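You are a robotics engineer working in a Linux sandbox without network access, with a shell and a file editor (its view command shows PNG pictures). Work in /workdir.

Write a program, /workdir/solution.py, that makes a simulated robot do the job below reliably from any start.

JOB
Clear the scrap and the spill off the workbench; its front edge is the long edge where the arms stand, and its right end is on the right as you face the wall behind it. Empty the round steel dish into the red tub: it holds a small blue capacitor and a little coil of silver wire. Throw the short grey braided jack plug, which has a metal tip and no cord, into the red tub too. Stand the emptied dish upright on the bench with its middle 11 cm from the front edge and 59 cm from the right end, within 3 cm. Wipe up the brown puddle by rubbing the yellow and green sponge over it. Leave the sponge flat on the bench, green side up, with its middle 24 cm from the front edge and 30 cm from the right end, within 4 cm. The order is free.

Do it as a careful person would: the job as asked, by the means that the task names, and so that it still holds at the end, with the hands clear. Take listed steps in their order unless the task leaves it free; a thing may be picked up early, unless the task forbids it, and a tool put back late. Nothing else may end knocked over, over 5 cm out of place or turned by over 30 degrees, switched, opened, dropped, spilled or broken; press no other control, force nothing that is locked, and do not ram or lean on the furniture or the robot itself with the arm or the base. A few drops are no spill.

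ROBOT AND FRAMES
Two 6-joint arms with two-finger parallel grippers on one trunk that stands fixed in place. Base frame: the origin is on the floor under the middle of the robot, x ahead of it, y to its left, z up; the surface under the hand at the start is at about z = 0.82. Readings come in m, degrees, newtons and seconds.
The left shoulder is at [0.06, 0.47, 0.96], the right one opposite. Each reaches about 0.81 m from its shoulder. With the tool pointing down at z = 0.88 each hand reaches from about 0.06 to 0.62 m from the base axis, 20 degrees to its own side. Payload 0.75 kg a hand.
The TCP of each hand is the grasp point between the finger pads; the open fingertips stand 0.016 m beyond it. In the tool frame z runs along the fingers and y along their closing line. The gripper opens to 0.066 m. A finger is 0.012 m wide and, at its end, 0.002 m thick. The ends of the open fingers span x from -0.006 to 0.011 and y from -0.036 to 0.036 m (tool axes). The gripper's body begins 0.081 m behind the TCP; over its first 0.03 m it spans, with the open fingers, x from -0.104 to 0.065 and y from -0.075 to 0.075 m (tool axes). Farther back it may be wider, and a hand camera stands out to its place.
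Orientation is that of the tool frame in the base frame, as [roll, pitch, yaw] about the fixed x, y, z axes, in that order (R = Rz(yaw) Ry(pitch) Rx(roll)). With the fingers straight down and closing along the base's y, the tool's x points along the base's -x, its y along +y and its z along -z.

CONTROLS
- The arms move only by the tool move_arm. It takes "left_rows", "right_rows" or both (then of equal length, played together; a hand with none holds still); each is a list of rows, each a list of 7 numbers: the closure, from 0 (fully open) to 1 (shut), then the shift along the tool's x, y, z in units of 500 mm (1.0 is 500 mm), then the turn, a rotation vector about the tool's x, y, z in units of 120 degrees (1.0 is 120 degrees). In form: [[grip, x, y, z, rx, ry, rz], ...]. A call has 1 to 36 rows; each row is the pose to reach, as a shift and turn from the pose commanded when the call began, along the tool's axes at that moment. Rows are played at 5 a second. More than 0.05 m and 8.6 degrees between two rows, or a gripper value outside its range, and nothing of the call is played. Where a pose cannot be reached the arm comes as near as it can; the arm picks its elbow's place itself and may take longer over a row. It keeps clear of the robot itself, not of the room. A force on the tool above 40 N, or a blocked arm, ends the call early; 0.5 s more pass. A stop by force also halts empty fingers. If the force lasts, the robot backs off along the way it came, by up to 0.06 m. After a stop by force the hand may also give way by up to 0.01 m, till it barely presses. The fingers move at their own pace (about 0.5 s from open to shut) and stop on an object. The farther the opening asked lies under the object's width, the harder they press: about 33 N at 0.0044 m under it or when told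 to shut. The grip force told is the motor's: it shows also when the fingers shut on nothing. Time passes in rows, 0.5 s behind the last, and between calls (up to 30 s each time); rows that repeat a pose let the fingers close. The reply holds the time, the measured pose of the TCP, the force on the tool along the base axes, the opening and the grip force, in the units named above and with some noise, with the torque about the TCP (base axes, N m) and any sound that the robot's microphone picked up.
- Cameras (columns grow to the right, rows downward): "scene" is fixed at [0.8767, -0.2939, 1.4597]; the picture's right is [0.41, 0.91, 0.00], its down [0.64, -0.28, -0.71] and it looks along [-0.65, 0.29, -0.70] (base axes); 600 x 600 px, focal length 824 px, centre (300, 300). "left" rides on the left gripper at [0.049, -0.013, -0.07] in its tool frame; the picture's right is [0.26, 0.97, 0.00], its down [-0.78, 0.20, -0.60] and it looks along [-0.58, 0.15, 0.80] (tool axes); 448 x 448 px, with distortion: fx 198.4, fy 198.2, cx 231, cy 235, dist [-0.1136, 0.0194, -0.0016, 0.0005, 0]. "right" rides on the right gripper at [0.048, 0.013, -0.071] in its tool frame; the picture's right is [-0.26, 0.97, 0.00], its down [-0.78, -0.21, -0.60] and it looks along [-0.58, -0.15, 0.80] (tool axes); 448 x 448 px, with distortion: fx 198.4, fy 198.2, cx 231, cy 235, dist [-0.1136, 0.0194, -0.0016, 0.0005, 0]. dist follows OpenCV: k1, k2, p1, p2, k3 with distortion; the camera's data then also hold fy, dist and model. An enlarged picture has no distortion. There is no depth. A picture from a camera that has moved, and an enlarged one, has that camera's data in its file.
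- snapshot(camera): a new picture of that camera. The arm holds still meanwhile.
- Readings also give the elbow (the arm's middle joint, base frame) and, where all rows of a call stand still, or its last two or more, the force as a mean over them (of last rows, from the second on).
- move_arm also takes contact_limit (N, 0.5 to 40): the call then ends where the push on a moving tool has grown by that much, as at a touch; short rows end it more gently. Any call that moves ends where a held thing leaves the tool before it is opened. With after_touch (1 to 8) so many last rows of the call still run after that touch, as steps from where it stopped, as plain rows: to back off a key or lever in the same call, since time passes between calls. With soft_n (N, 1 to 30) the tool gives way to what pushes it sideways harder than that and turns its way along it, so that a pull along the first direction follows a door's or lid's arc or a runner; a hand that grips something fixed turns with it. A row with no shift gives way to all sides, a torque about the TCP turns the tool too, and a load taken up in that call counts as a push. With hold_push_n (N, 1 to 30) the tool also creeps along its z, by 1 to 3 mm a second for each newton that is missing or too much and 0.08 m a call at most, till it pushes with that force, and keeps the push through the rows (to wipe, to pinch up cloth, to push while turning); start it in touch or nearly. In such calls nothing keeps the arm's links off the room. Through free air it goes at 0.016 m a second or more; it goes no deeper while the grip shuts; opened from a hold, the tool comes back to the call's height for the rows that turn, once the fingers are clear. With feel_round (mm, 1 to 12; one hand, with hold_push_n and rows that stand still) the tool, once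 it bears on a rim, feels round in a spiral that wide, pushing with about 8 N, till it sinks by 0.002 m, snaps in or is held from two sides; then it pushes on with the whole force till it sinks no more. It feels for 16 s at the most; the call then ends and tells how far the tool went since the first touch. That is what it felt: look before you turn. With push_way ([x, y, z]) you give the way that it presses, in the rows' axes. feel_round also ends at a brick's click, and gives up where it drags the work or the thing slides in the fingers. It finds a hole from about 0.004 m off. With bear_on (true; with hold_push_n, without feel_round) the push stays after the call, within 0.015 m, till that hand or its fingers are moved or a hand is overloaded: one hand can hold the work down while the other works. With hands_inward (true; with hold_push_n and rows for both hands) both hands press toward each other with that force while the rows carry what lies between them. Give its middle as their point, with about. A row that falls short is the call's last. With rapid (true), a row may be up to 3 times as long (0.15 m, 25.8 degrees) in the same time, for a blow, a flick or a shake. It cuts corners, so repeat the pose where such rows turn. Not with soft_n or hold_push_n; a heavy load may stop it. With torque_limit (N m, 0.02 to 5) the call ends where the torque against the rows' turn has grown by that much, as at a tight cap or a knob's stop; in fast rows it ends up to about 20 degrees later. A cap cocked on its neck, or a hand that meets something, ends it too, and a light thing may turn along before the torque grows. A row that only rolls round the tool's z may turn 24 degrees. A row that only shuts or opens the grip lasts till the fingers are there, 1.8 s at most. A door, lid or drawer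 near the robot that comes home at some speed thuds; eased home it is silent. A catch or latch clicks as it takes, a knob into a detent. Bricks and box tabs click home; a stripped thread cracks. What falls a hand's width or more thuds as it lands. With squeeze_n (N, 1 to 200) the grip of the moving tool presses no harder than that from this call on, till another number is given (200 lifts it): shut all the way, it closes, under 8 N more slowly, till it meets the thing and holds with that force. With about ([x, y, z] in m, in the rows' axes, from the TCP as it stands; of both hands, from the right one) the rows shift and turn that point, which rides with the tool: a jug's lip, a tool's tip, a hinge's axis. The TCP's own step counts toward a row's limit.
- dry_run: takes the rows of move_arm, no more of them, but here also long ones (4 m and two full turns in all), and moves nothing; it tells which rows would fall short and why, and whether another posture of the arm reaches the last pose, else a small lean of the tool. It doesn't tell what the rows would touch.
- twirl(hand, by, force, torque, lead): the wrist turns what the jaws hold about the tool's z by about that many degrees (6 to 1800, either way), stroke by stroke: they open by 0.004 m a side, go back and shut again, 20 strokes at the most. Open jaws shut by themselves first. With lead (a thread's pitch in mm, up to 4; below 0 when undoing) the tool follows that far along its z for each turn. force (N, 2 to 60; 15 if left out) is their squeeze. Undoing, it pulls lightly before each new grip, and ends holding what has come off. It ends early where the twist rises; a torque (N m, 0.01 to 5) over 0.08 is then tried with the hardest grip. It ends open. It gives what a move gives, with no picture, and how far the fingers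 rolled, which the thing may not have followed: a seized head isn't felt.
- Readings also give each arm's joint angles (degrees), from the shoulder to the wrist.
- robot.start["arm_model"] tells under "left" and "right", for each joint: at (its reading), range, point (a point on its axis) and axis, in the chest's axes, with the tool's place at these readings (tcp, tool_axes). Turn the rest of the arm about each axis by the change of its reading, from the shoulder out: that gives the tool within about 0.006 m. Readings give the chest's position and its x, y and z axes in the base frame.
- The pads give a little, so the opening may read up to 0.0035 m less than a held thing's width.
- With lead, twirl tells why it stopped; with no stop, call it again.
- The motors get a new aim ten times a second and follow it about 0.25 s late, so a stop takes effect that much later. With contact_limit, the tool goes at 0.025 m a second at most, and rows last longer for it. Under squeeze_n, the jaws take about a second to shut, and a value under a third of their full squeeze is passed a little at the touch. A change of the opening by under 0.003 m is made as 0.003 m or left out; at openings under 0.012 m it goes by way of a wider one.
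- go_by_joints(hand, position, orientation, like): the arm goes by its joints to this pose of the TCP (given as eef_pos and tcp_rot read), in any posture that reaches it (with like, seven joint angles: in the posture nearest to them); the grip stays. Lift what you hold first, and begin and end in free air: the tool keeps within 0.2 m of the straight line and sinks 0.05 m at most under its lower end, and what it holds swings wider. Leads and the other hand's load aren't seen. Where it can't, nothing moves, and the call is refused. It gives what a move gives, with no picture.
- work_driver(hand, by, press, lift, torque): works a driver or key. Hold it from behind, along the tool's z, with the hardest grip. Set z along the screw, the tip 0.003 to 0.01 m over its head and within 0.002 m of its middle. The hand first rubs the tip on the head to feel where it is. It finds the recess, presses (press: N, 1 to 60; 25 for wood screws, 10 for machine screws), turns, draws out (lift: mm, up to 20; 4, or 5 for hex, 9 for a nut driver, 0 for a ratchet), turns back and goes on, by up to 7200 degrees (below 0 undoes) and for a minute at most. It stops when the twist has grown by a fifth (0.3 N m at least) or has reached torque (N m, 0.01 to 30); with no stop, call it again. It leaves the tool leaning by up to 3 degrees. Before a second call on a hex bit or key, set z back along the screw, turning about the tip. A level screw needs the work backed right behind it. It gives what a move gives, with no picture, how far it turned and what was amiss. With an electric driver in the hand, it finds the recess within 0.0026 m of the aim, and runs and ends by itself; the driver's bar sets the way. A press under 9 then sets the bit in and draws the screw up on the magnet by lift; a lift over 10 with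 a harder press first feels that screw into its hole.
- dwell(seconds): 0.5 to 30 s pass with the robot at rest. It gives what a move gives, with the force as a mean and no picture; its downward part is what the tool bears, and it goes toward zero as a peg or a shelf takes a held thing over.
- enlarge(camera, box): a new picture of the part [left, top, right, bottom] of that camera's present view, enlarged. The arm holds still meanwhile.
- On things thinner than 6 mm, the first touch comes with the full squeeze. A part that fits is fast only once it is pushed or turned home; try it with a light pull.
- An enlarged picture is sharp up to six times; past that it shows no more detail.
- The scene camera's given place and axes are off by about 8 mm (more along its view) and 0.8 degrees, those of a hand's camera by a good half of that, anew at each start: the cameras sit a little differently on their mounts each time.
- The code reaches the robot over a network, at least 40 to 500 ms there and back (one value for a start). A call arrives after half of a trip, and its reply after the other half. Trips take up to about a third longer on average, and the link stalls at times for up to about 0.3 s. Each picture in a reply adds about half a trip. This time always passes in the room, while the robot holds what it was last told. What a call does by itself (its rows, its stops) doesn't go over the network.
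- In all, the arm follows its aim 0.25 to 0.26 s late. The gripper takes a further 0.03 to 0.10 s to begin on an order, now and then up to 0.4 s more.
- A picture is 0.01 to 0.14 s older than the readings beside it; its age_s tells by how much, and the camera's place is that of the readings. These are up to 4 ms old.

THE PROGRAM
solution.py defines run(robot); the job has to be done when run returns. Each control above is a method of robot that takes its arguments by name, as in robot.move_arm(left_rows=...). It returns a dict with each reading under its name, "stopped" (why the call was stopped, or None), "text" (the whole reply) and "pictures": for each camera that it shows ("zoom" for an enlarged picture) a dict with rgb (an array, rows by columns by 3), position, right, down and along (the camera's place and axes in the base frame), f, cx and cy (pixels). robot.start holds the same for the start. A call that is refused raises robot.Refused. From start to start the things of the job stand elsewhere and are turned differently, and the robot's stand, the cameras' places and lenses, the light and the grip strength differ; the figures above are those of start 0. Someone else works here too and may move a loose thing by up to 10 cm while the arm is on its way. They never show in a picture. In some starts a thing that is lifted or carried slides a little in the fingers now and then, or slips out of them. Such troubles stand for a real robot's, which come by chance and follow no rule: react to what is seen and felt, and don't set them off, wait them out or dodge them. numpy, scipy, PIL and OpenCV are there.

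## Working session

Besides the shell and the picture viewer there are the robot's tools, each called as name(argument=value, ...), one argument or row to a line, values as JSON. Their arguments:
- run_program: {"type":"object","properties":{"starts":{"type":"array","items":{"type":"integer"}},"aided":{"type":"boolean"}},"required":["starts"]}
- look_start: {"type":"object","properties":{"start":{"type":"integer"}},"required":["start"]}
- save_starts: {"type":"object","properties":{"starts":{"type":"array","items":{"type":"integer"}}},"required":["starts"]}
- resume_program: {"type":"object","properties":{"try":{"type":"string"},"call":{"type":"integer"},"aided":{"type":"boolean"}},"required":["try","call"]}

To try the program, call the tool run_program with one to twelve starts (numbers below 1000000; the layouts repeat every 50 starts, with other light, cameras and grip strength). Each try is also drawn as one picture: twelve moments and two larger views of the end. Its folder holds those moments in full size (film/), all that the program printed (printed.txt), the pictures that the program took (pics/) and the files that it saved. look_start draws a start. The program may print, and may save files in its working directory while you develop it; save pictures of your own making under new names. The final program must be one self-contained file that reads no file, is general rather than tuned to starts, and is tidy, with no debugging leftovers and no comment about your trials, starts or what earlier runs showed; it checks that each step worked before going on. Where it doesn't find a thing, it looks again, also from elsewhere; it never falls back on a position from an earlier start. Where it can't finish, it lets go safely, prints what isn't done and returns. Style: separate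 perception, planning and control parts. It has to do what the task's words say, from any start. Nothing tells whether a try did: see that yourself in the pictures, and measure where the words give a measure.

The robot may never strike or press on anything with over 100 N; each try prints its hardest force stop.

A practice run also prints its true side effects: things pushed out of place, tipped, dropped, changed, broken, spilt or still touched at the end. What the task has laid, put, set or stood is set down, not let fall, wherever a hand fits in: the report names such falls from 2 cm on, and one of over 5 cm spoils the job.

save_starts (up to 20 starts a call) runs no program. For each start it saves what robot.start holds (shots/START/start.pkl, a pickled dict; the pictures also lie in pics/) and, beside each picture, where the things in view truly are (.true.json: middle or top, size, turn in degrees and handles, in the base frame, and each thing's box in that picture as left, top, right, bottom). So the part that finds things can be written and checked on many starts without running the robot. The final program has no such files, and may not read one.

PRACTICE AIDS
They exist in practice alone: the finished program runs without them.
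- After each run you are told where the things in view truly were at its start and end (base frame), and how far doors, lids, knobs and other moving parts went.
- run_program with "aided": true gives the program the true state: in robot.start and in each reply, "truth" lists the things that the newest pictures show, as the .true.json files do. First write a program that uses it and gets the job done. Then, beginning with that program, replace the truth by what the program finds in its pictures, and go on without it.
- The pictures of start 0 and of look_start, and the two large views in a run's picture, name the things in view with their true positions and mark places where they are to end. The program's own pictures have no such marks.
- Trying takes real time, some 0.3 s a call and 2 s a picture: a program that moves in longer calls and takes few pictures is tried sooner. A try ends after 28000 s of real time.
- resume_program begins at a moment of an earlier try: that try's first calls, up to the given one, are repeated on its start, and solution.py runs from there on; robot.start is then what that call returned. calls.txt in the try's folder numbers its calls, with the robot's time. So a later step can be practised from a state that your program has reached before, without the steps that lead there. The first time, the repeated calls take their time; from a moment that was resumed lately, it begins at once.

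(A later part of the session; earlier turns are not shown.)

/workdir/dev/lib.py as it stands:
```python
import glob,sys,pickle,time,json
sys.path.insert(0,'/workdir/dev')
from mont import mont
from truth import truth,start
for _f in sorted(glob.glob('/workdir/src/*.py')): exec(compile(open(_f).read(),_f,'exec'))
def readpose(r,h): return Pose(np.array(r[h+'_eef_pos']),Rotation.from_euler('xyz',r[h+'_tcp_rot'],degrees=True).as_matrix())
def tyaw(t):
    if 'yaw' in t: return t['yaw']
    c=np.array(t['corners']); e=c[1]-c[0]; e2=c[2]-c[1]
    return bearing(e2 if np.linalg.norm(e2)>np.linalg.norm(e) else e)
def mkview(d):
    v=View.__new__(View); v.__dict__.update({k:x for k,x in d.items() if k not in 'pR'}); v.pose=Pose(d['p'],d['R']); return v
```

```bash
cd /workdir; cat src/00_head.py src/30_control.py
```

```text
"""Clears a workbench with two arms: scrap into the tub, dish and sponge to their places, puddle wiped up.

Perception  matches the grain of the bench top between the cameras. That yields one map of the bench,
            the true pose of a hand from one picture, and the places of the things.
Planning    chooses hands, grasps and paths that are in reach and clear of the things on the bench.
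Control     moves the hands to true poses.
Job         runs the steps and checks each one.

Lengths are in metres and angles in degrees, in the robot's base frame.
"""
import copy
import re
from collections import Counter
from contextlib import suppress
from dataclasses import dataclass, replace
from functools import cached_property
from itertools import product
from typing import NamedTuple

import cv2
import numpy as np
from scipy.ndimage import map_coordinates
from scipy.optimize import least_squares, minimize
from scipy.spatial.transform import Rotation

BENCH_Z = 0.82
HANDS = ("left", "right")

# Goals: distance from the front edge, distance from the right end.
GOALS = {"dish": (0.11, 0.59), "sponge": (0.24, 0.30)}


@dataclass(frozen=True)
class Shape:
    """An upright prism with rounded corners."""
    length: float
    width: float
    corner: float
    height: float

    @property
    def round(self):
        return self.length == 2 * self.corner


TUB = Shape(0.0895, 0.0895, 0.006, 0.055)
SPONGE = Shape(0.095, 0.065, 0.008, 0.031)
DISH = Shape(0.079, 0.079, 0.0395, 0.029)
PLUG = Shape(0.044, 0.007, 0.003, 0.007)
CAPACITOR = Shape(0.019, 0.0125, 0.002, 0.0125)
COIL = Shape(0.016, 0.016, 0.008, 0.01)

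FULL_OPENING = 0.066
FINGERTIP = 0.016  # how far the fingertips stand beyond the TCP
X_AXIS, Y_AXIS, UP = np.eye(3)
FINGERS_DOWN = np.diag([-1.0, 1.0, -1.0])


class Failed(Exception):
    """A step could not be done."""


# ---------------------------------------------------------------- geometry

def turn(axis, degrees):
    """The rotation about an axis; either may be an array of many."""
    vectors = np.asarray(axis, float) * np.asarray(degrees, float)[..., None]
    return Rotation.from_rotvec(vectors.reshape(-1, 3), degrees=True).as_matrix().reshape(vectors.shape + (3,))


def turn_between(a, b):
    """The rotation vector, in base axes, that takes orientation a to b."""
    return Rotation.from_matrix(b @ a.T).as_rotvec(degrees=True)


def wrapped(degrees):
    return (degrees + 180) % 360 - 180


def heading(degrees):
    return np.stack([np.cos(np.radians(degrees)), np.sin(np.radians(degrees))], -1)


def bearing(vector):
    return np.degrees(np.arctan2(vector[..., 1], vector[..., 0]))


def at_height(xy, height=0.0):
    """The point at this height over the bench."""
    xy = np.asarray(xy, float)[..., :2]
    return np.concatenate([xy, np.full(xy.shape[:-1] + (1,), BENCH_Z + height)], -1)


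def distance(a, b):
    return float(np.linalg.norm(np.subtract(a, b)))


@dataclass(frozen=True, eq=False)
class Pose:
    """A position and an orientation, or arrays of many."""
    p: np.ndarray
    R: np.ndarray

    @classmethod
    def stack(cls, poses):
        return cls(np.array([pose.p for pose in poses]), np.array([pose.R for pose in poses]))

    def __getitem__(self, index):
        return Pose(self.p[index], self.R[index])

    def __matmul__(self, other):
        """Chains two poses, or carries points from this frame into its parent."""
        if isinstance(other, Pose):
            return Pose(self.p + (self.R @ other.p[..., None])[..., 0], self.R @ other.R)
        return (self.p if self.p.ndim == 1 else self.p[..., None, :]) + other @ np.swapaxes(self.R, -1, -2)

    def inverse(self):
        back = np.swapaxes(self.R, -1, -2)
        return Pose(-(back @ self.p[..., None])[..., 0], back)

    def raised(self, height):
        return self.shifted(height * UP)

    def shifted(self, shift):
        return Pose(self.p + shift, self.R)

    def nudged(self, change):
        """Shifted by the first three numbers and turned by the last three (radians)."""
        return Pose(self.p + change[:3], Rotation.from_rotvec(change[3:]).as_matrix() @ self.R)

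    def toward(self, other, share):
        return Pose(self.p + share * (other.p - self.p), turn(turn_between(self.R, other.R), share) @ self.R)


@dataclass(frozen=True, eq=False)
class Thing:
    """A thing that rests on the bench; yaw is the heading of its length."""
    shape: Shape
    xy: np.ndarray
    yaw: float = 0.0

    @property
    def pose(self):
        return Pose(at_height(self.xy), turn(UP, self.yaw))

    def turned_like(self, other):
        """The same thing, its yaw given as near to the other's as its symmetry allows."""
        if self.shape.round:
            return replace(self, yaw=other.yaw)
        folds = 4 if self.shape.length == self.shape.width else 2
        return replace(self, yaw=other.yaw + wrapped(folds * (self.yaw - other.yaw)) / folds)

    def outside(self, points):
        """The signed distance of points from the footprint."""
        s = self.shape
        local = np.abs((np.asarray(points)[..., :2] - self.xy) @ heading(np.array([self.yaw, self.yaw + 90])).T)
        over = local - [s.length / 2 - s.corner, s.width / 2 - s.corner]
        return np.linalg.norm(np.maximum(over, 0), axis=-1) + np.minimum(over.max(-1), 0) - s.corner



# ---------------------------------------------------------------- control

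class Stopped(Failed):
    """A move ended early."""

    def __init__(self, reason):
        super().__init__(reason)
        row = re.search(r"row (\d+)", reason)
        self.rows_played = int(row[1]) - 1 if row else 0
        self.slip = "held thing" in reason


@dataclass(eq=False)
class Load:
    """A held thing: where it was taken, the grip it was taken with, and the grip as it is now."""
    name: str
    origin: Thing
    first_grip: Pose
    grip: Pose

    @property
    def points(self):
        return self.grip.inverse() @ hull_points(self.origin.shape)


class Hand:
    """Moves one tool along true poses, taking up the sag and the play that weight and friction give its joints."""
    PLAY = np.array([0.22, 1.15, 0.45, 0.2, 0.25, 0.15])
    SAG = np.array([0, 4.5, 0, 0, 0, 0])  # for each metre that the wrist stands out
    ROWS_A_CALL = 22

    def __init__(self, robot, readings, name):
        self.robot, self.readings, self.name = robot, readings, name
        self.given_mount = self.read.inverse() @ View(readings["pictures"][name]).pose
        self.arm = Arm(readings["arm_model"][name], np.array(readings["chest position"]), self.given_mount)
        self.aim = self._holding_aim(self.arm.joints(self.read))  # the joint angles last commanded
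        self.aimed_opening = FULL_OPENING
        self.load = None

    @property
    def read(self):
        orientation = Rotation.from_euler("xyz", self.readings[self.name + "_tcp_rot"], degrees=True).as_matrix()
        return Pose(np.array(self.readings[self.name + "_eef_pos"]), orientation)

    @property
    def pose(self):
        return self.arm.true(self.read)

    @property
    def opening(self):
        return self.readings[self.name + "_width"]

    @property
    def holds(self):
        return self.opening > 0.0012 and self.readings[self.name + "_gripper_force"] > 2.5

    def _holding_aim(self, joints):
        """The command that just bears the arm's weight at these joint angles."""
        return joints - self.SAG * distance(self.arm.forearm(joints).p[:2], self.arm.shoulder[:2])

    def _send(self, steps):
        closure = float(np.clip(1 - self.aimed_opening / FULL_OPENING, 0, 1))
        rows = [[closure, *(step.p / 0.5).tolist(), *(turn_between(np.eye(3), step.R) / 120).tolist()] for step in steps]
        try:
            reply = self.robot.move_arm(**{self.name + "_rows": rows})
        except self.robot.Refused as refusal:
            raise Failed(f"the {self.name} arm refused a move: {refusal}") from refusal
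        self.readings.update(reply)
        if reply["stopped"]:
            self.aim = self.arm.joints(self.read)
            raise Stopped(reply["stopped"])

    def _play(self, poses):
        """One call. Each joint's command leads it by its play, in the direction in which it is to go."""
        joints = self.arm.joints(self.read)
        lead = np.clip(wrapped(self.aim - self._holding_aim(joints)), -self.PLAY, self.PLAY)
        commanded, steps = self.arm.tool(self._holding_aim(joints) + lead).inverse(), []
        for goal in self.arm.joints(self.arm.as_read(Pose.stack(poses))):
            joints, lead = goal, np.clip(lead + 6 * wrapped(goal - joints), -self.PLAY, self.PLAY)
            steps.append(commanded @ self.arm.tool(self._holding_aim(joints) + lead))
        self._send(steps)
        reached = self._holding_aim(self.arm.joints(self.read))
        driven = np.abs(lead) >= self.PLAY
        self.aim = reached + np.where(driven, lead, wrapped(self._holding_aim(joints) + lead - reached))

    def follow(self, path, step=0.02, swing=5.0):
        """Goes through the poses of a path, by at most this step and this swing in a row. Fails if the load is lost."""
        poses, slips = [self.pose], 0
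        for goal in path:
            start = poses[-1]
            count = int(max(distance(start.p, goal.p) / step, np.linalg.norm(turn_between(start.R, goal.R)) / swing)) + 1
            poses += [start.toward(goal, (k + 1) / count) for k in range(count)]
        del poses[0]
        while poses:
            played = self.ROWS_A_CALL
            try:
                self._play(poses[:played])
            except Stopped as stop:
                played, slips = max(stop.rows_played - 1, 0), slips + 1
                if not stop.slip or slips > 12:
                    raise
                self.set_opening(self.aimed_opening)
            if self.load and not self.holds:
                raise Failed(f"the {self.load.name} is not in the fingers")
            del poses[:played]

    def go(self, goal, step=0.008, tolerance=0.002, corrections=2):
        """Goes straight to a pose and corrects what is left of the way."""
        self.follow([goal], step)
        for _ in range(corrections):
            if distance(self.pose.p, goal.p) > tolerance:
                self.follow([goal], 0.005)

    def set_opening(self, opening):
        """Moves the fingers and waits for them. A soft thing that gives way can end the call early, so it is repeated."""
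        self.aimed_opening = opening
        for _ in range(4):
            with suppress(Stopped):
                return self._send([Pose(np.zeros(3), np.eye(3))] * 5)


class Cameras:
    """Takes pictures and ties them to one map of the bench."""

    def __init__(self, robot):
        self.robot = robot
        self.map = None
        self.tints = {}
        self.scene_pose = View(robot.start["pictures"]["scene"]).pose
        self.latest = None  # the last whole view, and the hand that took it

    def _take(self, camera):
        view = View(self.robot.snapshot(camera=camera)["pictures"][camera], self.tints.get(camera))
        self.tints[camera] = view.tint
        return view

    def scene(self):
        self.latest = self._take("scene").at(self.scene_pose), None
        return self.latest[0]

    def glance(self, hand):
        """The view from a hand at its pose as read, and the tool's pose as read."""
        view = self._take(hand.name)
        return view, view.pose @ hand.given_mount.inverse()

    def locate(self, hand, view, read, search):
        """Finds the true pose of a hand's view and learns from it how the arm's readings err. None if it can't."""
        mount = hand.arm.camera
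        view.fingers = finger_mask(view, mount, hand.opening)
        located = self.map.locate(view.at(hand.arm.true(read) @ mount), search)
        if located is not None:
            true = located.pose @ mount.inverse()
            hand.arm.offset, hand.arm.twist = true.p - read.p, true.R @ read.R.T
        return located

    def look(self, hand):
        """The view from a hand at its true pose, or failing that at the pose last learnt."""
        view, read = self.glance(hand)
        located = self.locate(hand, view, read, 22) or self.locate(hand, view, read, 60)
        self.latest = located or view.at(hand.arm.true(read) @ hand.arm.camera), hand
        return self.latest[0]

    def tool_in_latest(self):
        """The true pose of the tool that took the latest view."""
        view, hand = self.latest
        return view.pose @ hand.arm.camera.inverse()

    def zoom(self, point, radius):
        """An enlarged picture of what lies round a point in the latest view."""
        view, hand = self.latest
        camera, size = hand.name if hand else "scene", view.rgb.shape[0]
        side = int(np.clip(2 * radius * view.focal[0] / distance(point, view.pose.p), size / 6, size))
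        left, top = np.clip(np.round(view.project(point) - side / 2), 0, size - side).astype(int).tolist()
        picture = self.robot.enlarge(camera=camera, box=[left, top, left + side, top + side])["pictures"]["zoom"]
        close = View(picture, view.tint).at(view.pose)
        if hand:
            close.fingers = finger_mask(close, hand.arm.camera, hand.opening)
        return close
```

```bash
cd /workdir; cat src/40_job.py
```

```text
# ---------------------------------------------------------------- the job: getting about and finding things

SURVEY_PLACES = {"right": [(0.33, -0.16, 1.06), (0.36, -0.33, 1.10), (0.31, -0.44, 1.11)],
                 "left": [(0.35, 0.065, 1.035), (0.38, 0.30, 1.04)]}
PARKED = {"left": Pose(np.array([0.27, 0.42, 1.08]), FINGERS_DOWN), "right": Pose(np.array([0.27, -0.42, 1.10]), FINGERS_DOWN)}
SAFE_Z = 1.10
SEARCH_PLACES = [np.array(place) for place in product((0.30, 0.46), (-0.2, 0.02, 0.24))]
SEARCH_RADIUS = 0.14
FINDERS = {"tub": find_tubs, "dish": find_dishes, "sponge": find_sponges,
           "plug": find_plugs, "capacitor": find_capacitors, "coil": find_coils}
SCRAP = ("plug", "capacitor", "coil")
SCRAP_DEPTH = 0.35  # what lies farther from the front edge is not taken for scrap


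class Workcell:
    """The robot at the bench: what it knows of the things, how it finds them and how it gets about."""

    def __init__(self, robot):
        readings = dict(robot.start)
        self.hands = {name: Hand(robot, readings, name) for name in HANDS}
        self.arms = {name: hand.arm for name, hand in self.hands.items()}
        self.cameras = Cameras(robot)
        self.survey_shots = []
        self.edges = None
        self.things = {}  # those that rest on the bench, as last seen
        self.first_seen = {}
        self.clutter = []  # the small things that lay about before the work began

    def room(self, *without):
        return Room(keep_out(self.edges)).plus(*(thing for name, thing in self.things.items() if name not in without))

    def travel(self, hand, goal):
        load = hand.load.points if hand.load else None
        hand.follow(route(hand.arm, self.room(), hand.pose, goal, hand.aimed_opening, load)[1], 0.012 if hand.load else 0.02)

    def park(self, but=None):
        """Takes the empty hands out of the way and out of the scene camera's view of the bench."""
        for hand in self.hands.values():
            if hand is not but and not hand.load and distance(hand.pose.p, PARKED[hand.name].p) > 0.05:
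                if hand.pose.p[2] < CRUISE_Z:
                    hand.follow([hand.pose.raised(CRUISE_Z - hand.pose.p[2])], 0.008)
                hand.aimed_opening = FULL_OPENING
                self.travel(hand, PARKED[hand.name])

    def survey(self):
        """Calibrates the cameras against each other and finds the bench's edges. Each call adds views from new places."""
        cameras, shots = self.cameras, self.survey_shots
        aside = len(shots) * np.array([0.003, -0.003, 0.001])
        self.hands["right"].follow([self.hands["right"].pose.raised(max(SAFE_Z - self.hands["right"].pose.p[2], 0))])
        for name, places in SURVEY_PLACES.items():
            hand = self.hands[name]
            for place in places:
                hand.follow([Pose(place + aside, FINGERS_DOWN)], 0.025)
                shots.append((hand, *cameras.glance(hand)))
            hand.follow([PARKED[name]], 0.025)
            mounts = [calibrate_mount(view, hand.given_mount, hand.opening) for owner, view, _ in shots if owner is hand]
            mounts = [mount for mount in mounts if mount is not None] or [hand.given_mount]
            hand.arm.camera = min(mounts, key=lambda mount: sum(distance(mount.p, other.p) for other in mounts))
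        scene = cameras.scene()
        cameras.map = BenchMap(scene)
        ties = [(view.at(read @ hand.arm.camera), read.p, cameras.locate(hand, view, read, 70)) for hand, view, read in shots]
        cameras.scene_pose = adjust_scene_camera(scene, [tie for tie in ties if tie[2] is not None])
        scene = scene.at(cameras.scene_pose)
        cameras.map = BenchMap(scene)
        located = [(hand, cameras.locate(hand, view, read, 50)) for hand, view, read in shots]
        located = [(hand, view) for hand, view in located if view is not None]
        if len({hand.name for hand, _ in located}) < len(HANDS):
            raise Failed("a hand's pictures don't match the scene camera's")
        for _, view in located:
            cameras.map.add(view)
        self.edges = find_edges([scene, *(view for _, view in located)])
        if self.edges is None:
            raise Failed("the bench's edges don't show")
        self.clutter = find_capacitors(scene) + [found[0] for found in strays(scene, Grid(*WORK_AREA), 0.003)]

    def lies_free(self, name, thing):
        """Whether scrap lies by itself on the front of the bench. Of what lay there all along, only one thing is the plug."""
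        from_front, from_right = self.edges.measure(thing.xy)
        is_new = all(distance(thing.xy, old.xy) > 0.012 for old in self.clutter)
        is_plug = name == "plug" and distance(thing.xy, self.first_seen.get(name, thing).xy) < 0.02
        return (0 < from_front < SCRAP_DEPTH and from_right > 0 and (is_new or is_plug)
                and self.room(name).gap(at_height(thing.xy)[None]) > 0.003)

    def spot(self, view, name):
        """Notes a thing's place if the view shows it, and says whether it does. Scrap seen from afar is enlarged."""
        known = self.things.get(name)
        found = FINDERS[name](view, known.xy, SEARCH_RADIUS) if known else FINDERS[name](view)
        for thing in sorted(found, key=lambda thing: bool(known) and distance(thing.xy, known.xy) > 0.015):
            if name in SCRAP and not self.lies_free(name, thing):
                continue
            if name in SCRAP and distance(view.pose.p, at_height(thing.xy)) > 0.3:
                thing = next(iter(FINDERS[name](self.cameras.zoom(at_height(thing.xy), 0.06), thing.xy, 0.015)), None)
            if thing:
                self.things[name] = thing.turned_like(known or thing)
                self.first_seen.setdefault(name, thing)
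                return True
        return False

    def look_down_on(self, xy, height):
        """The view of a hand's camera from straight over a place."""
        cost, name, pose = plan_view(self.arms, self.room(), xy, height)
        if cost >= FEASIBLE:
            raise Failed("no hand gets there to look")
        hand = self.hands[name]
        self.park(but=hand)
        hand.aimed_opening = FULL_OPENING
        self.travel(hand, pose)
        self.cameras.look(hand)
        hand.follow([pose], 0.008)
        return self.cameras.look(hand)

    def views(self, near=None):
        """Ever more thorough looks at the bench, beginning round a place if one is given."""
        places = SEARCH_PLACES if near is None else [near, *(place for place in SEARCH_PLACES if distance(place, near) < 0.22)]
        with suppress(Failed):
            self.park()
        yield self.cameras.scene()
        for place in places:
            yield self.cameras.zoom(at_height(place), 0.16)
        for place in places:
            with suppress(Failed):
                yield self.look_down_on(place, 0.26)

    def search(self, name):
        """Looks for a thing from wherever it takes, and says whether it is found."""
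        known = self.things.get(name)
        return any(self.spot(view, name) for view in self.views(known.xy if known else None))

    def seek(self, name):
        if not self.search(name):
            raise Failed(f"the {name} is nowhere to be seen")
        return self.things[name]

    def unmoved(self, hand, name):
        """Looks at a thing from the hand, or else from the scene camera; says whether it is still where it was."""
        before, load = self.things[name], hand.load
        for look in (lambda: self.cameras.look(hand), self.cameras.scene, lambda: self.cameras.zoom(at_height(before.xy), 0.16)):
            view = look()
            if self.spot(view.hidden_by(hand.pose @ load.points) if load else view, name):
                after = self.things[name]
                return distance(before.xy, after.xy) < 0.01 and abs(after.yaw - before.yaw) < 10
        raise Failed(f"the {name} is out of sight")


# ---------------------------------------------------------------- the job: the steps

class Job:
    """Looks at what is left to do and does the first such thing, until nothing is left."""
    TRIES = 5

    def __init__(self, robot):
        self.cell = Workcell(robot)
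        self.cameras = self.cell.cameras
        self.lifted = set()
        self.in_tub = set()
        self.pours = 0
        self.puddle = None  # the places that it covered at first
        self.stains = None  # the places that are brown now

    def goal(self, name):
        return self.cell.edges.place(*GOALS[name])

    # ------------------------------------------------------------ taking and leaving things

    def take(self, name, grasp, opening):
        """Goes on to a thing, closes the fingers to this opening and lifts it."""
        cell, hand = self.cell, self.cell.hands[grasp.hand]
        if grasp.cost >= FEASIBLE:
            raise Failed(f"there is no way to take the {name}")
        cell.park(but=hand)
        hand.aimed_opening = grasp.opening
        cell.travel(hand, cell.things[name].pose @ grasp.stages[0])
        for stage in grasp.stages[1:3]:
            if not cell.unmoved(hand, name):
                raise Failed(f"the {name} has been moved")
            hand.go(cell.things[name].pose @ stage, 0.004)
        thing = cell.things[name]
        if grasp.stages[3:]:
            hand.follow([thing.pose @ stage for stage in grasp.stages[3:]], 0.002, 2)
            hand.go(thing.pose @ grasp.stages[-1], 0.003, corrections=1)
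        self.cameras.look(hand)
        hand.set_opening(opening)
        if not hand.holds:
            raise Failed(f"the fingers missed the {name}")
        hand.load = Load(name, cell.things.pop(name), grasp.grip, grasp.grip)
        self.lifted.add(name)
        hand.go(hand.pose.raised(0.024), 0.004, 0.005, 1)
        return hand

    def measure_grip(self, hand):
        """Learns the hand's true pose and how the dish lies in it."""
        view = self.cameras.look(hand)
        if hand.load.name == "dish":
            hand.load.grip = find_held_dish(view, self.cameras.tool_in_latest(), hand.load.first_grip) or hand.load.grip

    def lower(self, hand, thing, opening):
        """Sets the load down so that it rests as thing does, and opens the fingers."""
        self.cell.travel(hand, (thing.pose @ hand.load.grip).raised(0.018))
        self.measure_grip(hand)
        with suppress(Stopped):
            hand.go((thing.pose @ hand.load.grip).raised(-0.001), 0.003)
        if (hand.pose @ hand.load.points)[:, 2].min() > BENCH_Z + 0.012:
            raise Failed(f"the {hand.load.name} doesn't come down to the bench")
        self.cell.things[hand.load.name], hand.load = thing, None
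        hand.set_opening(opening)

    def put_down(self, hand, xy, leeway):
        """Leaves the load on a clear place within leeway of xy and takes the hand off it."""
        load, room = hand.load, self.cell.room()
        self.measure_grip(hand)
        thing = Thing(load.origin.shape, clear_place(room, load.origin.shape, xy, leeway))
        if load.name == "sponge":
            (cost, thing, shift), opening = plan_sponge_rest(hand.arm, room, thing.xy, load.grip), FULL_OPENING
        else:
            (cost, thing), shift, opening = plan_stand(hand.arm, room, thing, load.grip), np.zeros(3), hand.opening + 0.018
        if cost >= FEASIBLE:
            raise Failed(f"there is no way to put the {load.name} down there")
        self.lower(hand, thing, opening)
        hand.follow([hand.pose.shifted(shift), hand.pose.shifted(shift).raised(0.05)], 0.004)

    def put_away(self, hand):
        """Leaves the dish or the sponge at its goal, and scrap where both hands reach it."""
        if hand.load.name in GOALS:
            self.put_down(hand, self.goal(hand.load.name), 0.012)
        else:
            self.put_down(hand, np.array([self.cell.edges.place(0.09, 0)[0], 0.0]), 0.06)

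    def put_back(self, hand):
        self.put_down(hand, hand.load.origin.xy, 0.05)

    def let_go(self, hand):
        """Lowers the load where it is until it bears on something, and opens the fingers."""
        with suppress(Stopped):
            hand.follow([hand.pose.raised(BENCH_Z - (hand.pose @ hand.load.points)[:, 2].min())], 0.003)
        hand.set_opening(FULL_OPENING)

    def bring_to_tub(self, hand, plan):
        """Carries the load to the first of the tool poses that plan gives for the tub as it then stands; returns them."""
        cell = self.cell
        for _ in range(3):
            cost, poses = plan(hand.arm, cell.room("tub"), cell.things["tub"], hand.load)
            if cost >= FEASIBLE:
                raise Failed(f"there is no way to bring the {hand.load.name} to the tub")
            cell.travel(hand, poses[0])
            if cell.unmoved(hand, "tub"):
                self.measure_grip(hand)
                cost, adjusted = plan(hand.arm, cell.room("tub"), cell.things["tub"], hand.load)
                poses = adjusted if cost < FEASIBLE else poses
                cell.travel(hand, poses[0])
                return poses
        raise Failed("the tub keeps moving")

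    def inspect_tub(self, *expected):
        """Notes which of the expected things lie in the tub; looks from a second place if one doesn't show."""
        cell = self.cell
        for height, aside in ((0.2, 0.0), (0.24, 0.025)):
            if not self.in_tub >= set(expected):
                cell.spot(cell.look_down_on(cell.things["tub"].xy + (0, aside), height), "tub")
                tub = cell.things["tub"]
                self.in_tub |= tub_contents(self.cameras.zoom(at_height(tub.xy), 0.07), tub) & set(expected)

    def recover(self):
        """After a failed step: puts down what is still held, notes where a lost thing went, and opens the fingers."""
        for hand in self.cell.hands.values():
            for way in (self.put_away, self.put_back, self.let_go):
                with suppress(Failed):
                    if hand.load and hand.holds:
                        hand.follow([hand.pose.raised(0.015)], 0.005)
                        way(hand)
            if hand.load:
                self.cell.things[hand.load.name] = replace(hand.load.origin, xy=(hand.pose @ hand.load.points).mean(0)[:2])
                hand.load = None
            if not hand.load and hand.aimed_opening < FULL_OPENING:
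                hand.set_opening(min(hand.opening + 0.02, FULL_OPENING))

    # ------------------------------------------------------------ the steps

    def throw(self, name):
        cell = self.cell
        tub, thing = cell.seek("tub"), cell.seek(name)
        hand = self.take(name, plan_pinch(cell.arms, cell.room(name, "tub"), thing, tub), 0.0)
        over, inside = self.bring_to_tub(hand, lambda arm, room, tub, load: plan_drop(arm, room, tub, load.points))
        hand.follow([inside], 0.006)
        hand.load = None
        hand.set_opening(max(DROP_OPENING, hand.opening + 0.01))
        hand.follow([over], 0.006)
        self.inspect_tub(name)

    def throw_plug(self):
        if "plug" in self.lifted:
            self.inspect_tub("plug")
        if "plug" not in self.in_tub:
            self.throw("plug")

    def gather(self, name):
        """Deals with a thing from the dish that hasn't reached the tub: it lies on the bench, or else still in the dish."""
        self.inspect_tub(name)
        if name in self.in_tub:
            return
        if self.cell.search(name):
            self.throw(name)
        elif self.pours < 2:
            self.empty_dish()
        else:
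            raise Failed(f"the {name} is nowhere to be seen")

    def gather_capacitor(self):
        self.gather("capacitor")

    def gather_coil(self):
        self.gather("coil")

    def plan_dish(self, pour):
        cell = self.cell
        dish = cell.seek("dish")
        inside = find_capacitors(self.cameras.zoom(at_height(dish.xy, 0.015), 0.06), dish.xy, DISH.corner, 0.004)
        room, tub = (cell.room("dish", "tub"), cell.things["tub"]) if pour else (cell.room("dish"), None)
        return plan_dish_grasp(cell.arms, room, dish, next(iter(inside), None), self.goal("dish"), tub)

    def take_dish(self, grasp):
        hand = self.take("dish", grasp, 0.0)
        hand.load.grip = sagged(hand.load.grip)
        return hand

    def empty_dish(self):
        """Pours the dish out over the tub. If that is awkward from where it stands, it goes to its goal first."""
        self.cell.seek("tub")
        grasp = self.plan_dish(pour=True)
        if grasp.cost > EASY and distance(self.cell.things["dish"].xy, self.goal("dish")) > 0.03:
            self.stand_dish()
            grasp = self.plan_dish(pour=True)
        hand = self.take_dish(grasp)
        self.measure_grip(hand)
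        poses = self.bring_to_tub(hand, lambda arm, room, tub, load: plan_pour(arm, room, tub, load.grip))
        for part in (poses[:7], poses[7:10], poses[10:]):
            hand.follow(part, 0.008, 3)
            self.cameras.look(hand)
        self.pours += 1
        hand.follow([pose.raised(0.012) for pose in poses[::-1]], 0.012, 5)
        self.put_away(hand)
        self.inspect_tub("capacitor", "coil")

    def stand_dish(self):
        self.put_away(self.take_dish(self.plan_dish(pour=False)))

    def take_sponge(self, *errands):
        cell = self.cell
        sponge = cell.seek("sponge")
        return self.take("sponge", plan_straddle(cell.arms, cell.room("sponge"), sponge, errands), SPONGE_GRIP)

    def wipe(self):
        cell = self.cell
        if self.stains is None:
            raise Failed("the puddle is nowhere to be seen")
        round_stains = self.stains[np.argmax(self.stains @ heading(np.arange(0, 360, 90)).T, axis=0)]
        hand = self.take_sponge(0.2 * self.stains.mean(0) + 0.8 * round_stains, self.goal("sponge")[None])
        cost, strokes = plan_wipe(hand.arm, cell.room(), self.stains, hand.load.grip)
        if cost >= FEASIBLE:
            raise Failed("there is no way to rub the sponge over the puddle")
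        cell.travel(hand, strokes[0].raised(0.015))
        self.cameras.look(hand)
        hand.follow([pose.raised(-0.004) for pose in strokes + strokes[::-1]], 0.015)
        hand.follow([strokes[0].raised(0.018)], 0.006)
        self.put_away(hand)

    def lay_sponge(self):
        self.put_away(self.take_sponge(self.goal("sponge")[None]))

    # ------------------------------------------------------------ the checks

    def check_puddle(self):
        if self.puddle is None:
            found = (find_puddle(view) for view in self.cell.views())
            self.puddle = self.stains = next((places for places in found if places is not None), None)
            return False
        close = self.cameras.zoom(at_height(self.puddle.mean(0)), 0.1)
        stains = find_stains(close, self.puddle, self.cell.things.values())
        self.stains = self.puddle if len(stains) > 1500 else stains
        return len(stains) < 40

    def left_to_do(self):
        """Looks at the bench; gives the steps that are still needed, each with what is amiss."""
        cell = self.cell
        with suppress(Failed):
            cell.park()
        scene = self.cameras.scene()
        seen = {name for name in ("tub", "dish", "sponge") if cell.spot(scene, name)}
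        wiped = self.check_puddle()

        def placed(name, tolerance):
            with suppress(Failed):
                return distance((cell.things[name] if name in seen else cell.seek(name)).xy, self.goal(name)) < tolerance

        checks = [("plug" in self.in_tub, self.throw_plug, "the jack plug is not seen in the tub"),
                  (self.pours > 0 or self.in_tub >= {"capacitor", "coil"}, self.empty_dish, "the dish is not emptied"),
                  ("capacitor" in self.in_tub, self.gather_capacitor, "the capacitor is not seen in the tub"),
                  ("coil" in self.in_tub, self.gather_coil, "the coil is not seen in the tub"),
                  (placed("dish", 0.018), self.stand_dish, "the dish doesn't stand at its place"),
                  (wiped, self.wipe, "the puddle is not wiped up"),
                  (placed("sponge", 0.024), self.lay_sponge, "the sponge doesn't lie green side up at its place")]
        return {step: amiss for done, step, amiss in checks if not done}

    def attempt(self, step):
        try:
            step()
            return True
        except Failed as failure:
            print(f"{step.__name__}: {failure}")
            self.recover()
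            return False

    def run(self):
        if not any(self.attempt(self.cell.survey) for _ in range(3)):
            return print("Not done: nothing was moved, since the bench could not be surveyed.")
        tries = Counter()
        while True:
            needed = self.left_to_do()
            step = next((step for step in needed if tries[step] < self.TRIES), None)
            if step is None:
                return print("Not done: " + "; ".join(needed.values()) + "." if needed else "Done.")
            tries[step] += 1
            self.attempt(step)


def run(robot):
    Job(robot).run()
```

```bash
cd /workdir; sed -n 60,135p runs/016_start24/notes.txt | cut -c1-220
```

```text
 48 119.3 #### STEP empty_dish
 49 119.3 find tub [Thing(0.5330 0.1586 31.7)] true [[0.53, 0.157, 0.847], -57, 0]
 50 119.3 find dish [Thing(0.5333 -0.0313 0.0)] true [[0.53, -0.03, 0.834], -90, 0]
 51 119.3 plan_dish_grasp left 1.001 Pose([-0.0353 -0.0127  0.0262] yaw -67.5 tilt 42.0)
 51 119.3 route 0.6332 1.08
 53 133.0     moved left Pose([ 0.498  -0.044   0.8962] yaw -67.5 tilt 42.0) err [1.5 0.  8.1] [-0.2 -0.4 -0.3] F [2.3, -4.1, 5.1] w 0.022
 54 133.0   look left 72 Pose([ 0.5049 -0.0352  0.9043] yaw -67.5 tilt 43.3) [ 7.9 10.4 -0.1] [-2.6  2.   1.3]
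 54 133.0 find dish [Thing(0.5319 -0.0297 0.0)] true [[0.53, -0.03, 0.834], -90, 0]
 55 136.5     moved left Pose([ 0.4966 -0.0424  0.8762] yaw -67.5 tilt 42.0) err [-1.9  0.  -5. ] [ 0.6  0.1 -0.2] F [-12.5, 15.3, 3.4] w 0.022
 56 137.5     moved left Pose([ 0.4966 -0.0424  0.8762] yaw -67.5 tilt 42.0) err [ 1.8  0.2 -2.2] [-0.2  0.1  0.2] F [-2.2, 1.5, -5.8] w 0.022
 57 138.3     moved left Pose([ 0.4966 -0.0424  0.8762] yaw -67.5 tilt 42.0) err [-1.5  0.  -3. ] [-0.   0.4 -0.1] F [18.8, -19.1, -5.5] w 0.022
 58 138.3   look left 68 Pose([ 0.4955 -0.0424  0.8728] yaw -67.4 tilt 42.0) [ 8.4 10.4 -0.5] [-2.7  2.   1.5]
 58 138.3 find dish [Thing(0.5313 -0.0290 0.0)] true [[0.53, -0.03, 0.834], -90, 0]
 59 141.2     moved left Pose([ 0.496  -0.0417  0.8462] yaw -67.5 tilt 42.0) err [ 0.2 -1.   2.7] [ 0.2 -0.1  0.2] F [-1.3, 2.4, 5.8] w 0.022
 60 142.0     moved left Pose([ 0.496  -0.0417  0.8462] yaw -67.5 tilt 42.0) err [ 0.4 -0.3  1.2] [ 0.1 -0.3 -0.1] F [4.7, -4.3, 5.1] w 0.022
 61 142.0   look left 67 Pose([ 0.4965 -0.0424  0.8477] yaw -67.6 tilt 41.5) [ 8.6 10.  -0.2] [-2.1  2.   1.5]
 62 144.5 grip left [0] 0.0045 32.6
 63 146.5     moved left Pose([ 0.4969 -0.0427  0.8719] yaw -68.1 tilt 41.8) err [ 0.7  1.7 -6.2] [-0.   0.7  0.4] F [-0.7, 0, -9.9] w 0.0031
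 64 147.6     moved left Pose([ 0.4969 -0.0427  0.8719] yaw -68.1 tilt 41.8) err [0.2 0.9 0.4] [0.1 0.4 0.1] F [3.1, -2.8, -8.2] w 0.003
 65 147.6   look left 58 Pose([ 0.4971 -0.041   0.8723] yaw -67.9 tilt 41.9) [ 8.6 10.8 -0.2] [-2.5  2.   1.6]
 65 147.6 held [ 0.5309 -0.0338  0.8534] 8.824 true [[0.528, -0.034, 0.854], -93, 9]
 65 147.6 route 0.4907 0.9277
 67 156.4     moved left Pose([0.5005 0.0815 0.9277] yaw 6.7 tilt 41.6) err [-0.6 -1.6  0.6] [-0.1  0.2 -0.1] F [-12, 19.2, -1.5] w 0.0031
 68 156.4   look left 47 Pose([0.4929 0.081  0.9188] yaw 6.9 tilt 41.5) [ 1.6 11.9 -9.7] [-0.6  2.4  2.1]
 68 156.4 find tub NONE true [[0.53, 0.157, 0.847], -57, 0]
 69 156.4 find tub [Thing(0.5329 0.1584 122.8)] true [[0.53, 0.157, 0.847], -57, 0]
 70 156.4   look left 49 Pose([0.4929 0.0811 0.9189] yaw 6.9 tilt 41.5) [ 1.6 12.  -9.6] [-0.6  2.5  2. ]
 70 156.4 held [0.4939 0.1203 0.9062] 1.659 true [[0.49, 0.118, 0.907], -19, 2]
 70 156.4 route 0.3955 0.9279
 71 162.0     moved left Pose([0.5001 0.0756 0.9279] yaw -3.4 tilt 41.6) err [-1.   1.6 -4. ] [0.3 0.5 0.2] F [12.3, -22, -3.6] w 0.003
 73 168.3     moved left Pose([0.5281 0.1068 0.9713] yaw 17.3 tilt 43.6) err [ 0.2 -0.2  0.2] [-0.  -0.  -0.1] F [18.2, -11, 0.7] w 0.003
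 74 168.3   look left 67 Pose([0.5318 0.1012 0.9845] yaw 16.5 tilt 45.4) [5.1 6.6 3.3] [-2.2  1.5  1.7]
 75 174.3     moved left Pose([0.5412 0.1425 0.9671] yaw 49.7 tilt 66.1) err [ 1.3 -0.7 -0.2] [ 0.4 -0.5 -0.1] F [1.8, -2, 4] w 0.003
 76 174.3   look left 46 Pose([0.5477 0.1442 0.974 ] yaw 48.7 tilt 66.8) [10.3  9.  10.4] [-2.8  0.4  2.6]
 77 180.1     moved left Pose([0.5581 0.1884 0.9533] yaw -245.5 tilt 99.8) err [ 0.1 -0.7  1. ] [0.1 0.2 0.2] F [-8.9, 0.2, 4.9] w 0.003
 78 180.1   look left 43 Pose([0.5646 0.196  0.9566] yaw -244.4 tilt 99.4) [16.7 17.4 12.7] [-2.4 -0.2  3.8]
 80 189.8     moved left Pose([0.5001 0.0756 0.9399] yaw -3.4 tilt 41.6) err [ 0.5 -0.7  1.7] [-0.6  0.1  0.2] F [-11, 17.5, -1.4] w 0.0031
 81 189.8   look left NOT LOCATED Pose([0.5006 0.0749 0.9416] yaw -3.1 tilt 41.5) [16.7 17.4 12.7] [-2.4 -0.2  3.8]
 81 189.8 held [0.5086 0.1128 0.9272] 2.694 true [[0.491, 0.106, 0.907], -31, 3]
 81 189.8 route 0.4264 0.9416
 82 196.0     moved left Pose([0.3856 0.1145 0.8666] yaw -18.2 tilt 39.7) err [1.2 0.9 0.9] [ 0.2 -0.4 -0.2] F [0.5, -2.5, 9.8] w 0.003
 83 196.0   look left NOT LOCATED Pose([0.3868 0.1155 0.8675] yaw -18.4 tilt 40.1) [16.7 17.4 12.7] [-2.4 -0.2  3.8]
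 83 196.0 held [0.4038 0.1507 0.8535] 3.124 true [[0.388, 0.148, 0.837], -44, 5]
 84 198.9     moved left Pose([0.3855 0.115  0.8491] yaw -18.0 tilt 42.2) err [ 3.5 -4.9 16.7] [-1.  -1.5 -0.5] F [-4.2, 2.1, 23.7] w 0.0032
 85 200.5     moved left Pose([0.3855 0.115  0.8491] yaw -18.0 tilt 42.2) err [ 3.8 -5.7 16.7] [-1.3 -1.8 -0.6] F [-5.9, 11.4, 33.2] w 0.0033
 86 202.0 STOP stopped in row 4 (left hand): the force on the tool passed its limit at 40 N (the readings are from after the stop); the commanded pose is now the measured one
 86 202.0 PRINT empty_dish: the dish doesn't come down to the bench
 87 203.3     moved left Pose([0.3896 0.1096 0.8807] yaw -18.8 tilt 44.0) err [ 0.4 -1.3  5.9] [-1.2 -0.2  0.5] F [-0.2, 1.6, -9.8] w 0.003
 88 203.3   look left NOT LOCATED Pose([0.39   0.1083 0.8866] yaw -18.2 tilt 44.4) [16.7 17.4 12.7] [-2.4 -0.2  3.8]
 88 203.3 held [0.4099 0.1424 0.8718] 5.015 true [[0.393, 0.14, 0.854], -44, 1]
 88 203.3 route 0.1898 0.8866
 89 205.9     moved left Pose([0.3853 0.1136 0.8674] yaw -16.5 tilt 39.9) err [-1.4 -0.2 -0.1] [ 0.3 -0.2 -0.7] F [-4.6, 10, 3.5] w 0.003
 90 205.9   look left NOT LOCATED Pose([0.384  0.1135 0.8673] yaw -17.1 tilt 40.1) [16.7 17.4 12.7] [-2.4 -0.2  3.8]
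 90 205.9 held [0.4024 0.1495 0.8536] 0.7371 true [[0.384, 0.146, 0.836], -42, 4]
 91 208.9     moved left Pose([0.3854 0.1134 0.8478] yaw -16.9 tilt 39.3) err [ 4.7 -5.8 18.2] [-1.3 -1.9 -0.4] F [-10.3, 12.7, 19.6] w 0.0032
 92 210.3     moved left Pose([0.3854 0.1134 0.8478] yaw -16.9 tilt 39.3) err [ 4.5 -6.3 17.7] [-1.3 -1.7 -0.6] F [-2, -0.2, 30.5] w 0.0033
 93 211.7 STOP stopped in row 4 (left hand): the force on the tool passed its limit at 40 N (the readings are from after the stop); the commanded pose is now the measured one
 94 213.1     moved left Pose([0.3893 0.1077 0.8795] yaw -17.4 tilt 40.9) err [ 0.4 -0.5  6.6] [-1.2 -0.2  0.6] F [0.8, 0.2, -10.1] w 0.0029
 95 213.1   look left NOT LOCATED Pose([0.3897 0.1072 0.8861] yaw -16.7 tilt 41.3) [16.7 17.4 12.7] [-2.4 -0.2  3.8]
 95 213.1 held [0.4068 0.1404 0.8733] 4.465 true [[0.391, 0.138, 0.855], -42, 1]
 95 213.1 route 0.5518 0.8861
 97 221.1     moved left Pose([ 0.4943 -0.0335  0.8655] yaw -70.2 tilt 37.4) err [-0.2 -0.7  1.7] [ 0.1 -0.   0.1] F [-17.5, 19.1, 0.5] w 0.0029
 98 221.1   look left 76 Pose([ 0.4853 -0.0406  0.8533] yaw -72.8 tilt 36.1) [ 7.9 10.9 -1.2] [-2.3  2.3  1.4]
 98 221.1 held [ 0.5253 -0.0341  0.8374] 3.371 true [[0.518, -0.034, 0.84], -97, 3]
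 99 223.5     moved left Pose([ 0.4917 -0.0343  0.849 ] yaw -69.0 tilt 39.4) err [ 0.2 -0.5 -1.6] [ 0.2 -0.1 -0.6] F [17, -19.3, -3.9] w 0.0029
100 225.3 grip left [0.0209] 0.0209 0
101 228.7     moved left Pose([ 0.4924 -0.0336  0.8973] yaw -69.4 tilt 39.1) err [ 0.   1.4 -0.8] [-0.   0.1  0.2] F [0, -1.6, -8.4] w 0.0209
102 230.4 grip left [0.0409] 0.0409 0.1
103 231.6     moved left Pose([ 0.4938 -0.0325  0.916 ] yaw -69.2 tilt 39.2) err [ 0.3 -0.5  0. ] [ 0.2  0.1 -0.2] F [1.4, -1.7, -9.7] w 0.0409
103 231.6 route 0.4157 1.08
105 241.1     moved left Pose([0.27 0.42 1.08] yaw 0.0 tilt 0.0) err [-1.8 -0.8 -0.8] [-0.1 -0.1 -0.1] F [8.4, -4.5, 2.3] w 0.0659
106 241.1 find tub [Thing(0.5325 0.1596 32.9)] true [[0.53, 0.158, 0.847], -57, 0]
106 241.1 find dish [Thing(0.5290 -0.0267 0.0)] true [[0.526, -0.025, 0.834], -94, 0]
106 241.1 find sponge [Thing(0.5015 -0.1333 24.9)] true [[0.499, -0.133, 0.836], None, None]
107 241.1 find_stains 6972
107 241.1 #### STEP gather_capacitor
```

```bash
cd /workdir; cat dev/rec.py dev/tail.py dev/shots.py dev/hist.py; ls runs/016_start24
```

```text
# ================================================================ dev recorder
import pickle, traceback
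LOG = []
class _Rec:
    def __init__(s, robot): s._r = robot; s.start = robot.start; s.Refused = robot.Refused; s.n = 0; s.truth = {}; s.t = 0; s._note(robot.start); LOG.append(('start', 0, {}, robot.start))
    def _note(s, r):
        for t in r.get('truth') or []: s.truth[t['name']] = t
        s.t = r.get('time_s', s.t)
    def __getattr__(s, name):
        def call(**kw):
            r = getattr(s._r, name)(**kw); s.n += 1; s._note(r)
            LOG.append((name, s.n, kw, {k: v for k, v in r.items() if k != 'text'}))
            if r.get('stopped'): note('STOP', r['stopped'])
            if 'sound' in r['text'] or 'heard' in r['text']: note('SOUND', [l for l in r['text'].split('\n') if 'sound' in l or 'heard' in l])
            return r
        return call
REC = None
NOTES = []
def fmt(x):
    if isinstance(x, Thing): return 'Thing(%.4f %.4f %.1f)' % (*x.xy, x.yaw)
    if isinstance(x, Pose): return 'Pose(%s yaw %.1f tilt %.1f)' % (np.round(x.p, 4), bearing(x.R[:, 1]) - 90, np.degrees(np.arccos(np.clip(-x.R[2, 2], -1, 1))))
    if isinstance(x, np.ndarray): return np.array2string(x, precision=4, suppress_small=True)
    if isinstance(x, float): return '%.4g' % x
    if isinstance(x, (list, tuple)) and len(x) < 6: return '[' + ', '.join(map(fmt, x)) + ']'
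    return str(x)
def note(*a): NOTES.append('%3d %5.1f ' % (REC.n, REC.t) + ' '.join(map(fmt, a)))
def recorded(body):
    def run(robot):
        global REC
        REC = _Rec(robot)
        try: body(REC)
        except BaseException: note(traceback.format_exc()); print(traceback.format_exc()[-150:])
        pickle.dump(LOG, open('log.pkl', 'wb')); open('notes.txt', 'w').write('\n'.join(NOTES) + '\n')
    return run
_look = Cameras.look
def look(self, hand):
    v = _look(self, hand)
    LOG.append(('view', REC.n, dict(hand=hand.name, p=v.pose.p, R=v.pose.R, tint=v.tint, mp=hand.arm.camera.p, mR=hand.arm.camera.R, opening=hand.opening), {}))
    note('  look', hand.name, len(v.ties[0]) if hasattr(v, 'ties') else 'NOT LOCATED', hand.pose, np.round(hand.arm.offset * 1000, 1), np.round(turn_between(np.eye(3), hand.arm.twist), 1))
    return v
Cameras.look = look
_scene = Cameras.scene
def scene(self):
    v = _scene(self); LOG.append(('view', REC.n, dict(hand='scene', p=v.pose.p, R=v.pose.R, tint=v.tint), {})); return v
Cameras.scene = scene
_follow = Hand.follow
def follow(self, path, *a, **k):
    _follow(self, path, *a, **k)
    note('    moved', self.name, path[-1], 'err', np.round((self.pose.p - path[-1].p) * 1000, 1), np.round(turn_between(path[-1].R, self.pose.R), 1), 'F', self.readings[self.name + '_force'], 'w', self.opening)
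Hand.follow = follow
NAMES = dict(tub='red battery recycling tub', dish='steel dish', sponge='sponge', plug='braided jack plug', capacitor='blue capacitor', coil='tinned wire coil')
def _wrap(name, show):
    f = globals()[name]
    def g(*a, **k):
        r = f(*a, **k); note(name, *show(r)); return r
    globals()[name] = g
_gr = lambda r: (r.hand, r.cost, r.stages[-1])
_wrap('plan_pinch', _gr); _wrap('plan_dish_grasp', _gr); _wrap('plan_straddle', _gr)
_wrap('plan_drop', lambda r: (r[0], r[1][1]))
_wrap('plan_wipe', lambda r: (r[0], r[1] and r[1][0], r[1] and len(r[1])))
_wrap('plan_sponge_rest', lambda r: r)
_wrap('plan_view', lambda r: r)
_wrap('route', lambda r: (r[0], max(p.p[2] for p in r[1])))
_wrap('find_edges', lambda r: (None,) if r is None else (r.corner, bearing(r.inward)))
_wrap('find_stains', lambda r: (len(r),))
_wrap('tub_contents', lambda r: (r,))
def _tr(n):
    t = REC.truth.get(NAMES[n]); return None if t is None else (t['centre'], t.get('yaw'), t.get('tilt'))
for _n, _f in list(FINDERS.items()):
    def _g(*a, _n=_n, _f=_f):
        r = _f(*a); note('find', _n, r or 'NONE', 'true', _tr(_n)); return r
    FINDERS[_n] = _g
_fh = find_held_dish
def find_held_dish(view, tool, grip):
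    r = _fh(view, tool, grip)
    if r is None: note('held NONE', _tr('dish'))
    else: d = tool @ r.inverse(); note('held', d @ np.array([0, 0, 0.0145]), np.degrees(np.arccos(d.R[2, 2])), 'true', _tr('dish'))
    return r
_so = Hand.set_opening
def so(self, *a, **k):
    _so(self, *a, **k); note('grip', self.name, a, self.opening, self.readings[self.name + '_gripper_force'])
Hand.set_opening = so
_at = Job.attempt
def attempt(self, step):
    note('#### STEP', step.__name__); return _at(self, step)
Job.attempt = attempt
_print = print
def print(*a): note('PRINT', *a); _print(*a)
run = recorded(run)
from lib import *
def pics(run,a=0,b=9999,cams=None):
    L=pickle.load(open(sorted(glob.glob('/workdir/runs/%s*/log.pkl'%run))[0],'rb'))
    return [(n,c,p) for name,n,kw,r in L if a<=n<=b for c,p in (r.get('pictures') or {}).items() if cams is None or c in cams]
def show(P,cols=4,size=336,out='/workdir/dev/m1.png'):
    ims=[]
    for n,c,p in P:
        im=cv2.resize((255*(p['rgb'][...,::-1]/255.)**0.7).astype(np.uint8),(size,size),interpolation=cv2.INTER_AREA)
        cv2.putText(im,'%d %s'%(n,c),(4,14),0,0.5,(0,255,255),1); ims.append(im)
    mont(ims,cols,out)
if __name__=='__main__':
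    P=pics(sys.argv[1],int(sys.argv[2]),int(sys.argv[3]),sys.argv[4].split(',') if len(sys.argv)>4 and sys.argv[4]!='-' else None)
    show(P,*(int(x) for x in sys.argv[5:]))
import pickle,sys,glob,numpy as np
N=dict(tub='red battery recycling tub', dish='steel dish', sponge='sponge', plug='braided jack plug', cap='blue capacitor', coil='tinned wire coil')
def hist(run,names,a=0,b=9999):
    L=pickle.load(open(sorted(glob.glob('/workdir/runs/%s*/log.pkl'%run))[0],'rb')); last={}
    for name,n,kw,r in L:
        for t in r.get('truth') or []:
            for k in names:
                if t['name']==N[k]:
                    v=np.array(t['centre']+[t.get('yaw',0)/1000,t.get('tilt',0)/1000])
                    if k not in last or np.abs(v-last[k][1]).max()>0.0025:
                        if a<=n<=b: print('  ',k,'(%s)'%(last[k][0] if k in last else ''),n,t['centre'],t.get('yaw'),t.get('tilt'))
                        last[k]=(n,v)
                    else: last[k]=(n,last[k][1])
if __name__=='__main__':
    hist(sys.argv[1],sys.argv[2].split(','),*map(int,sys.argv[3:]))
calls.txt
film
film.png
log.pkl
notes.txt
pics
printed.txt
solution.py
```

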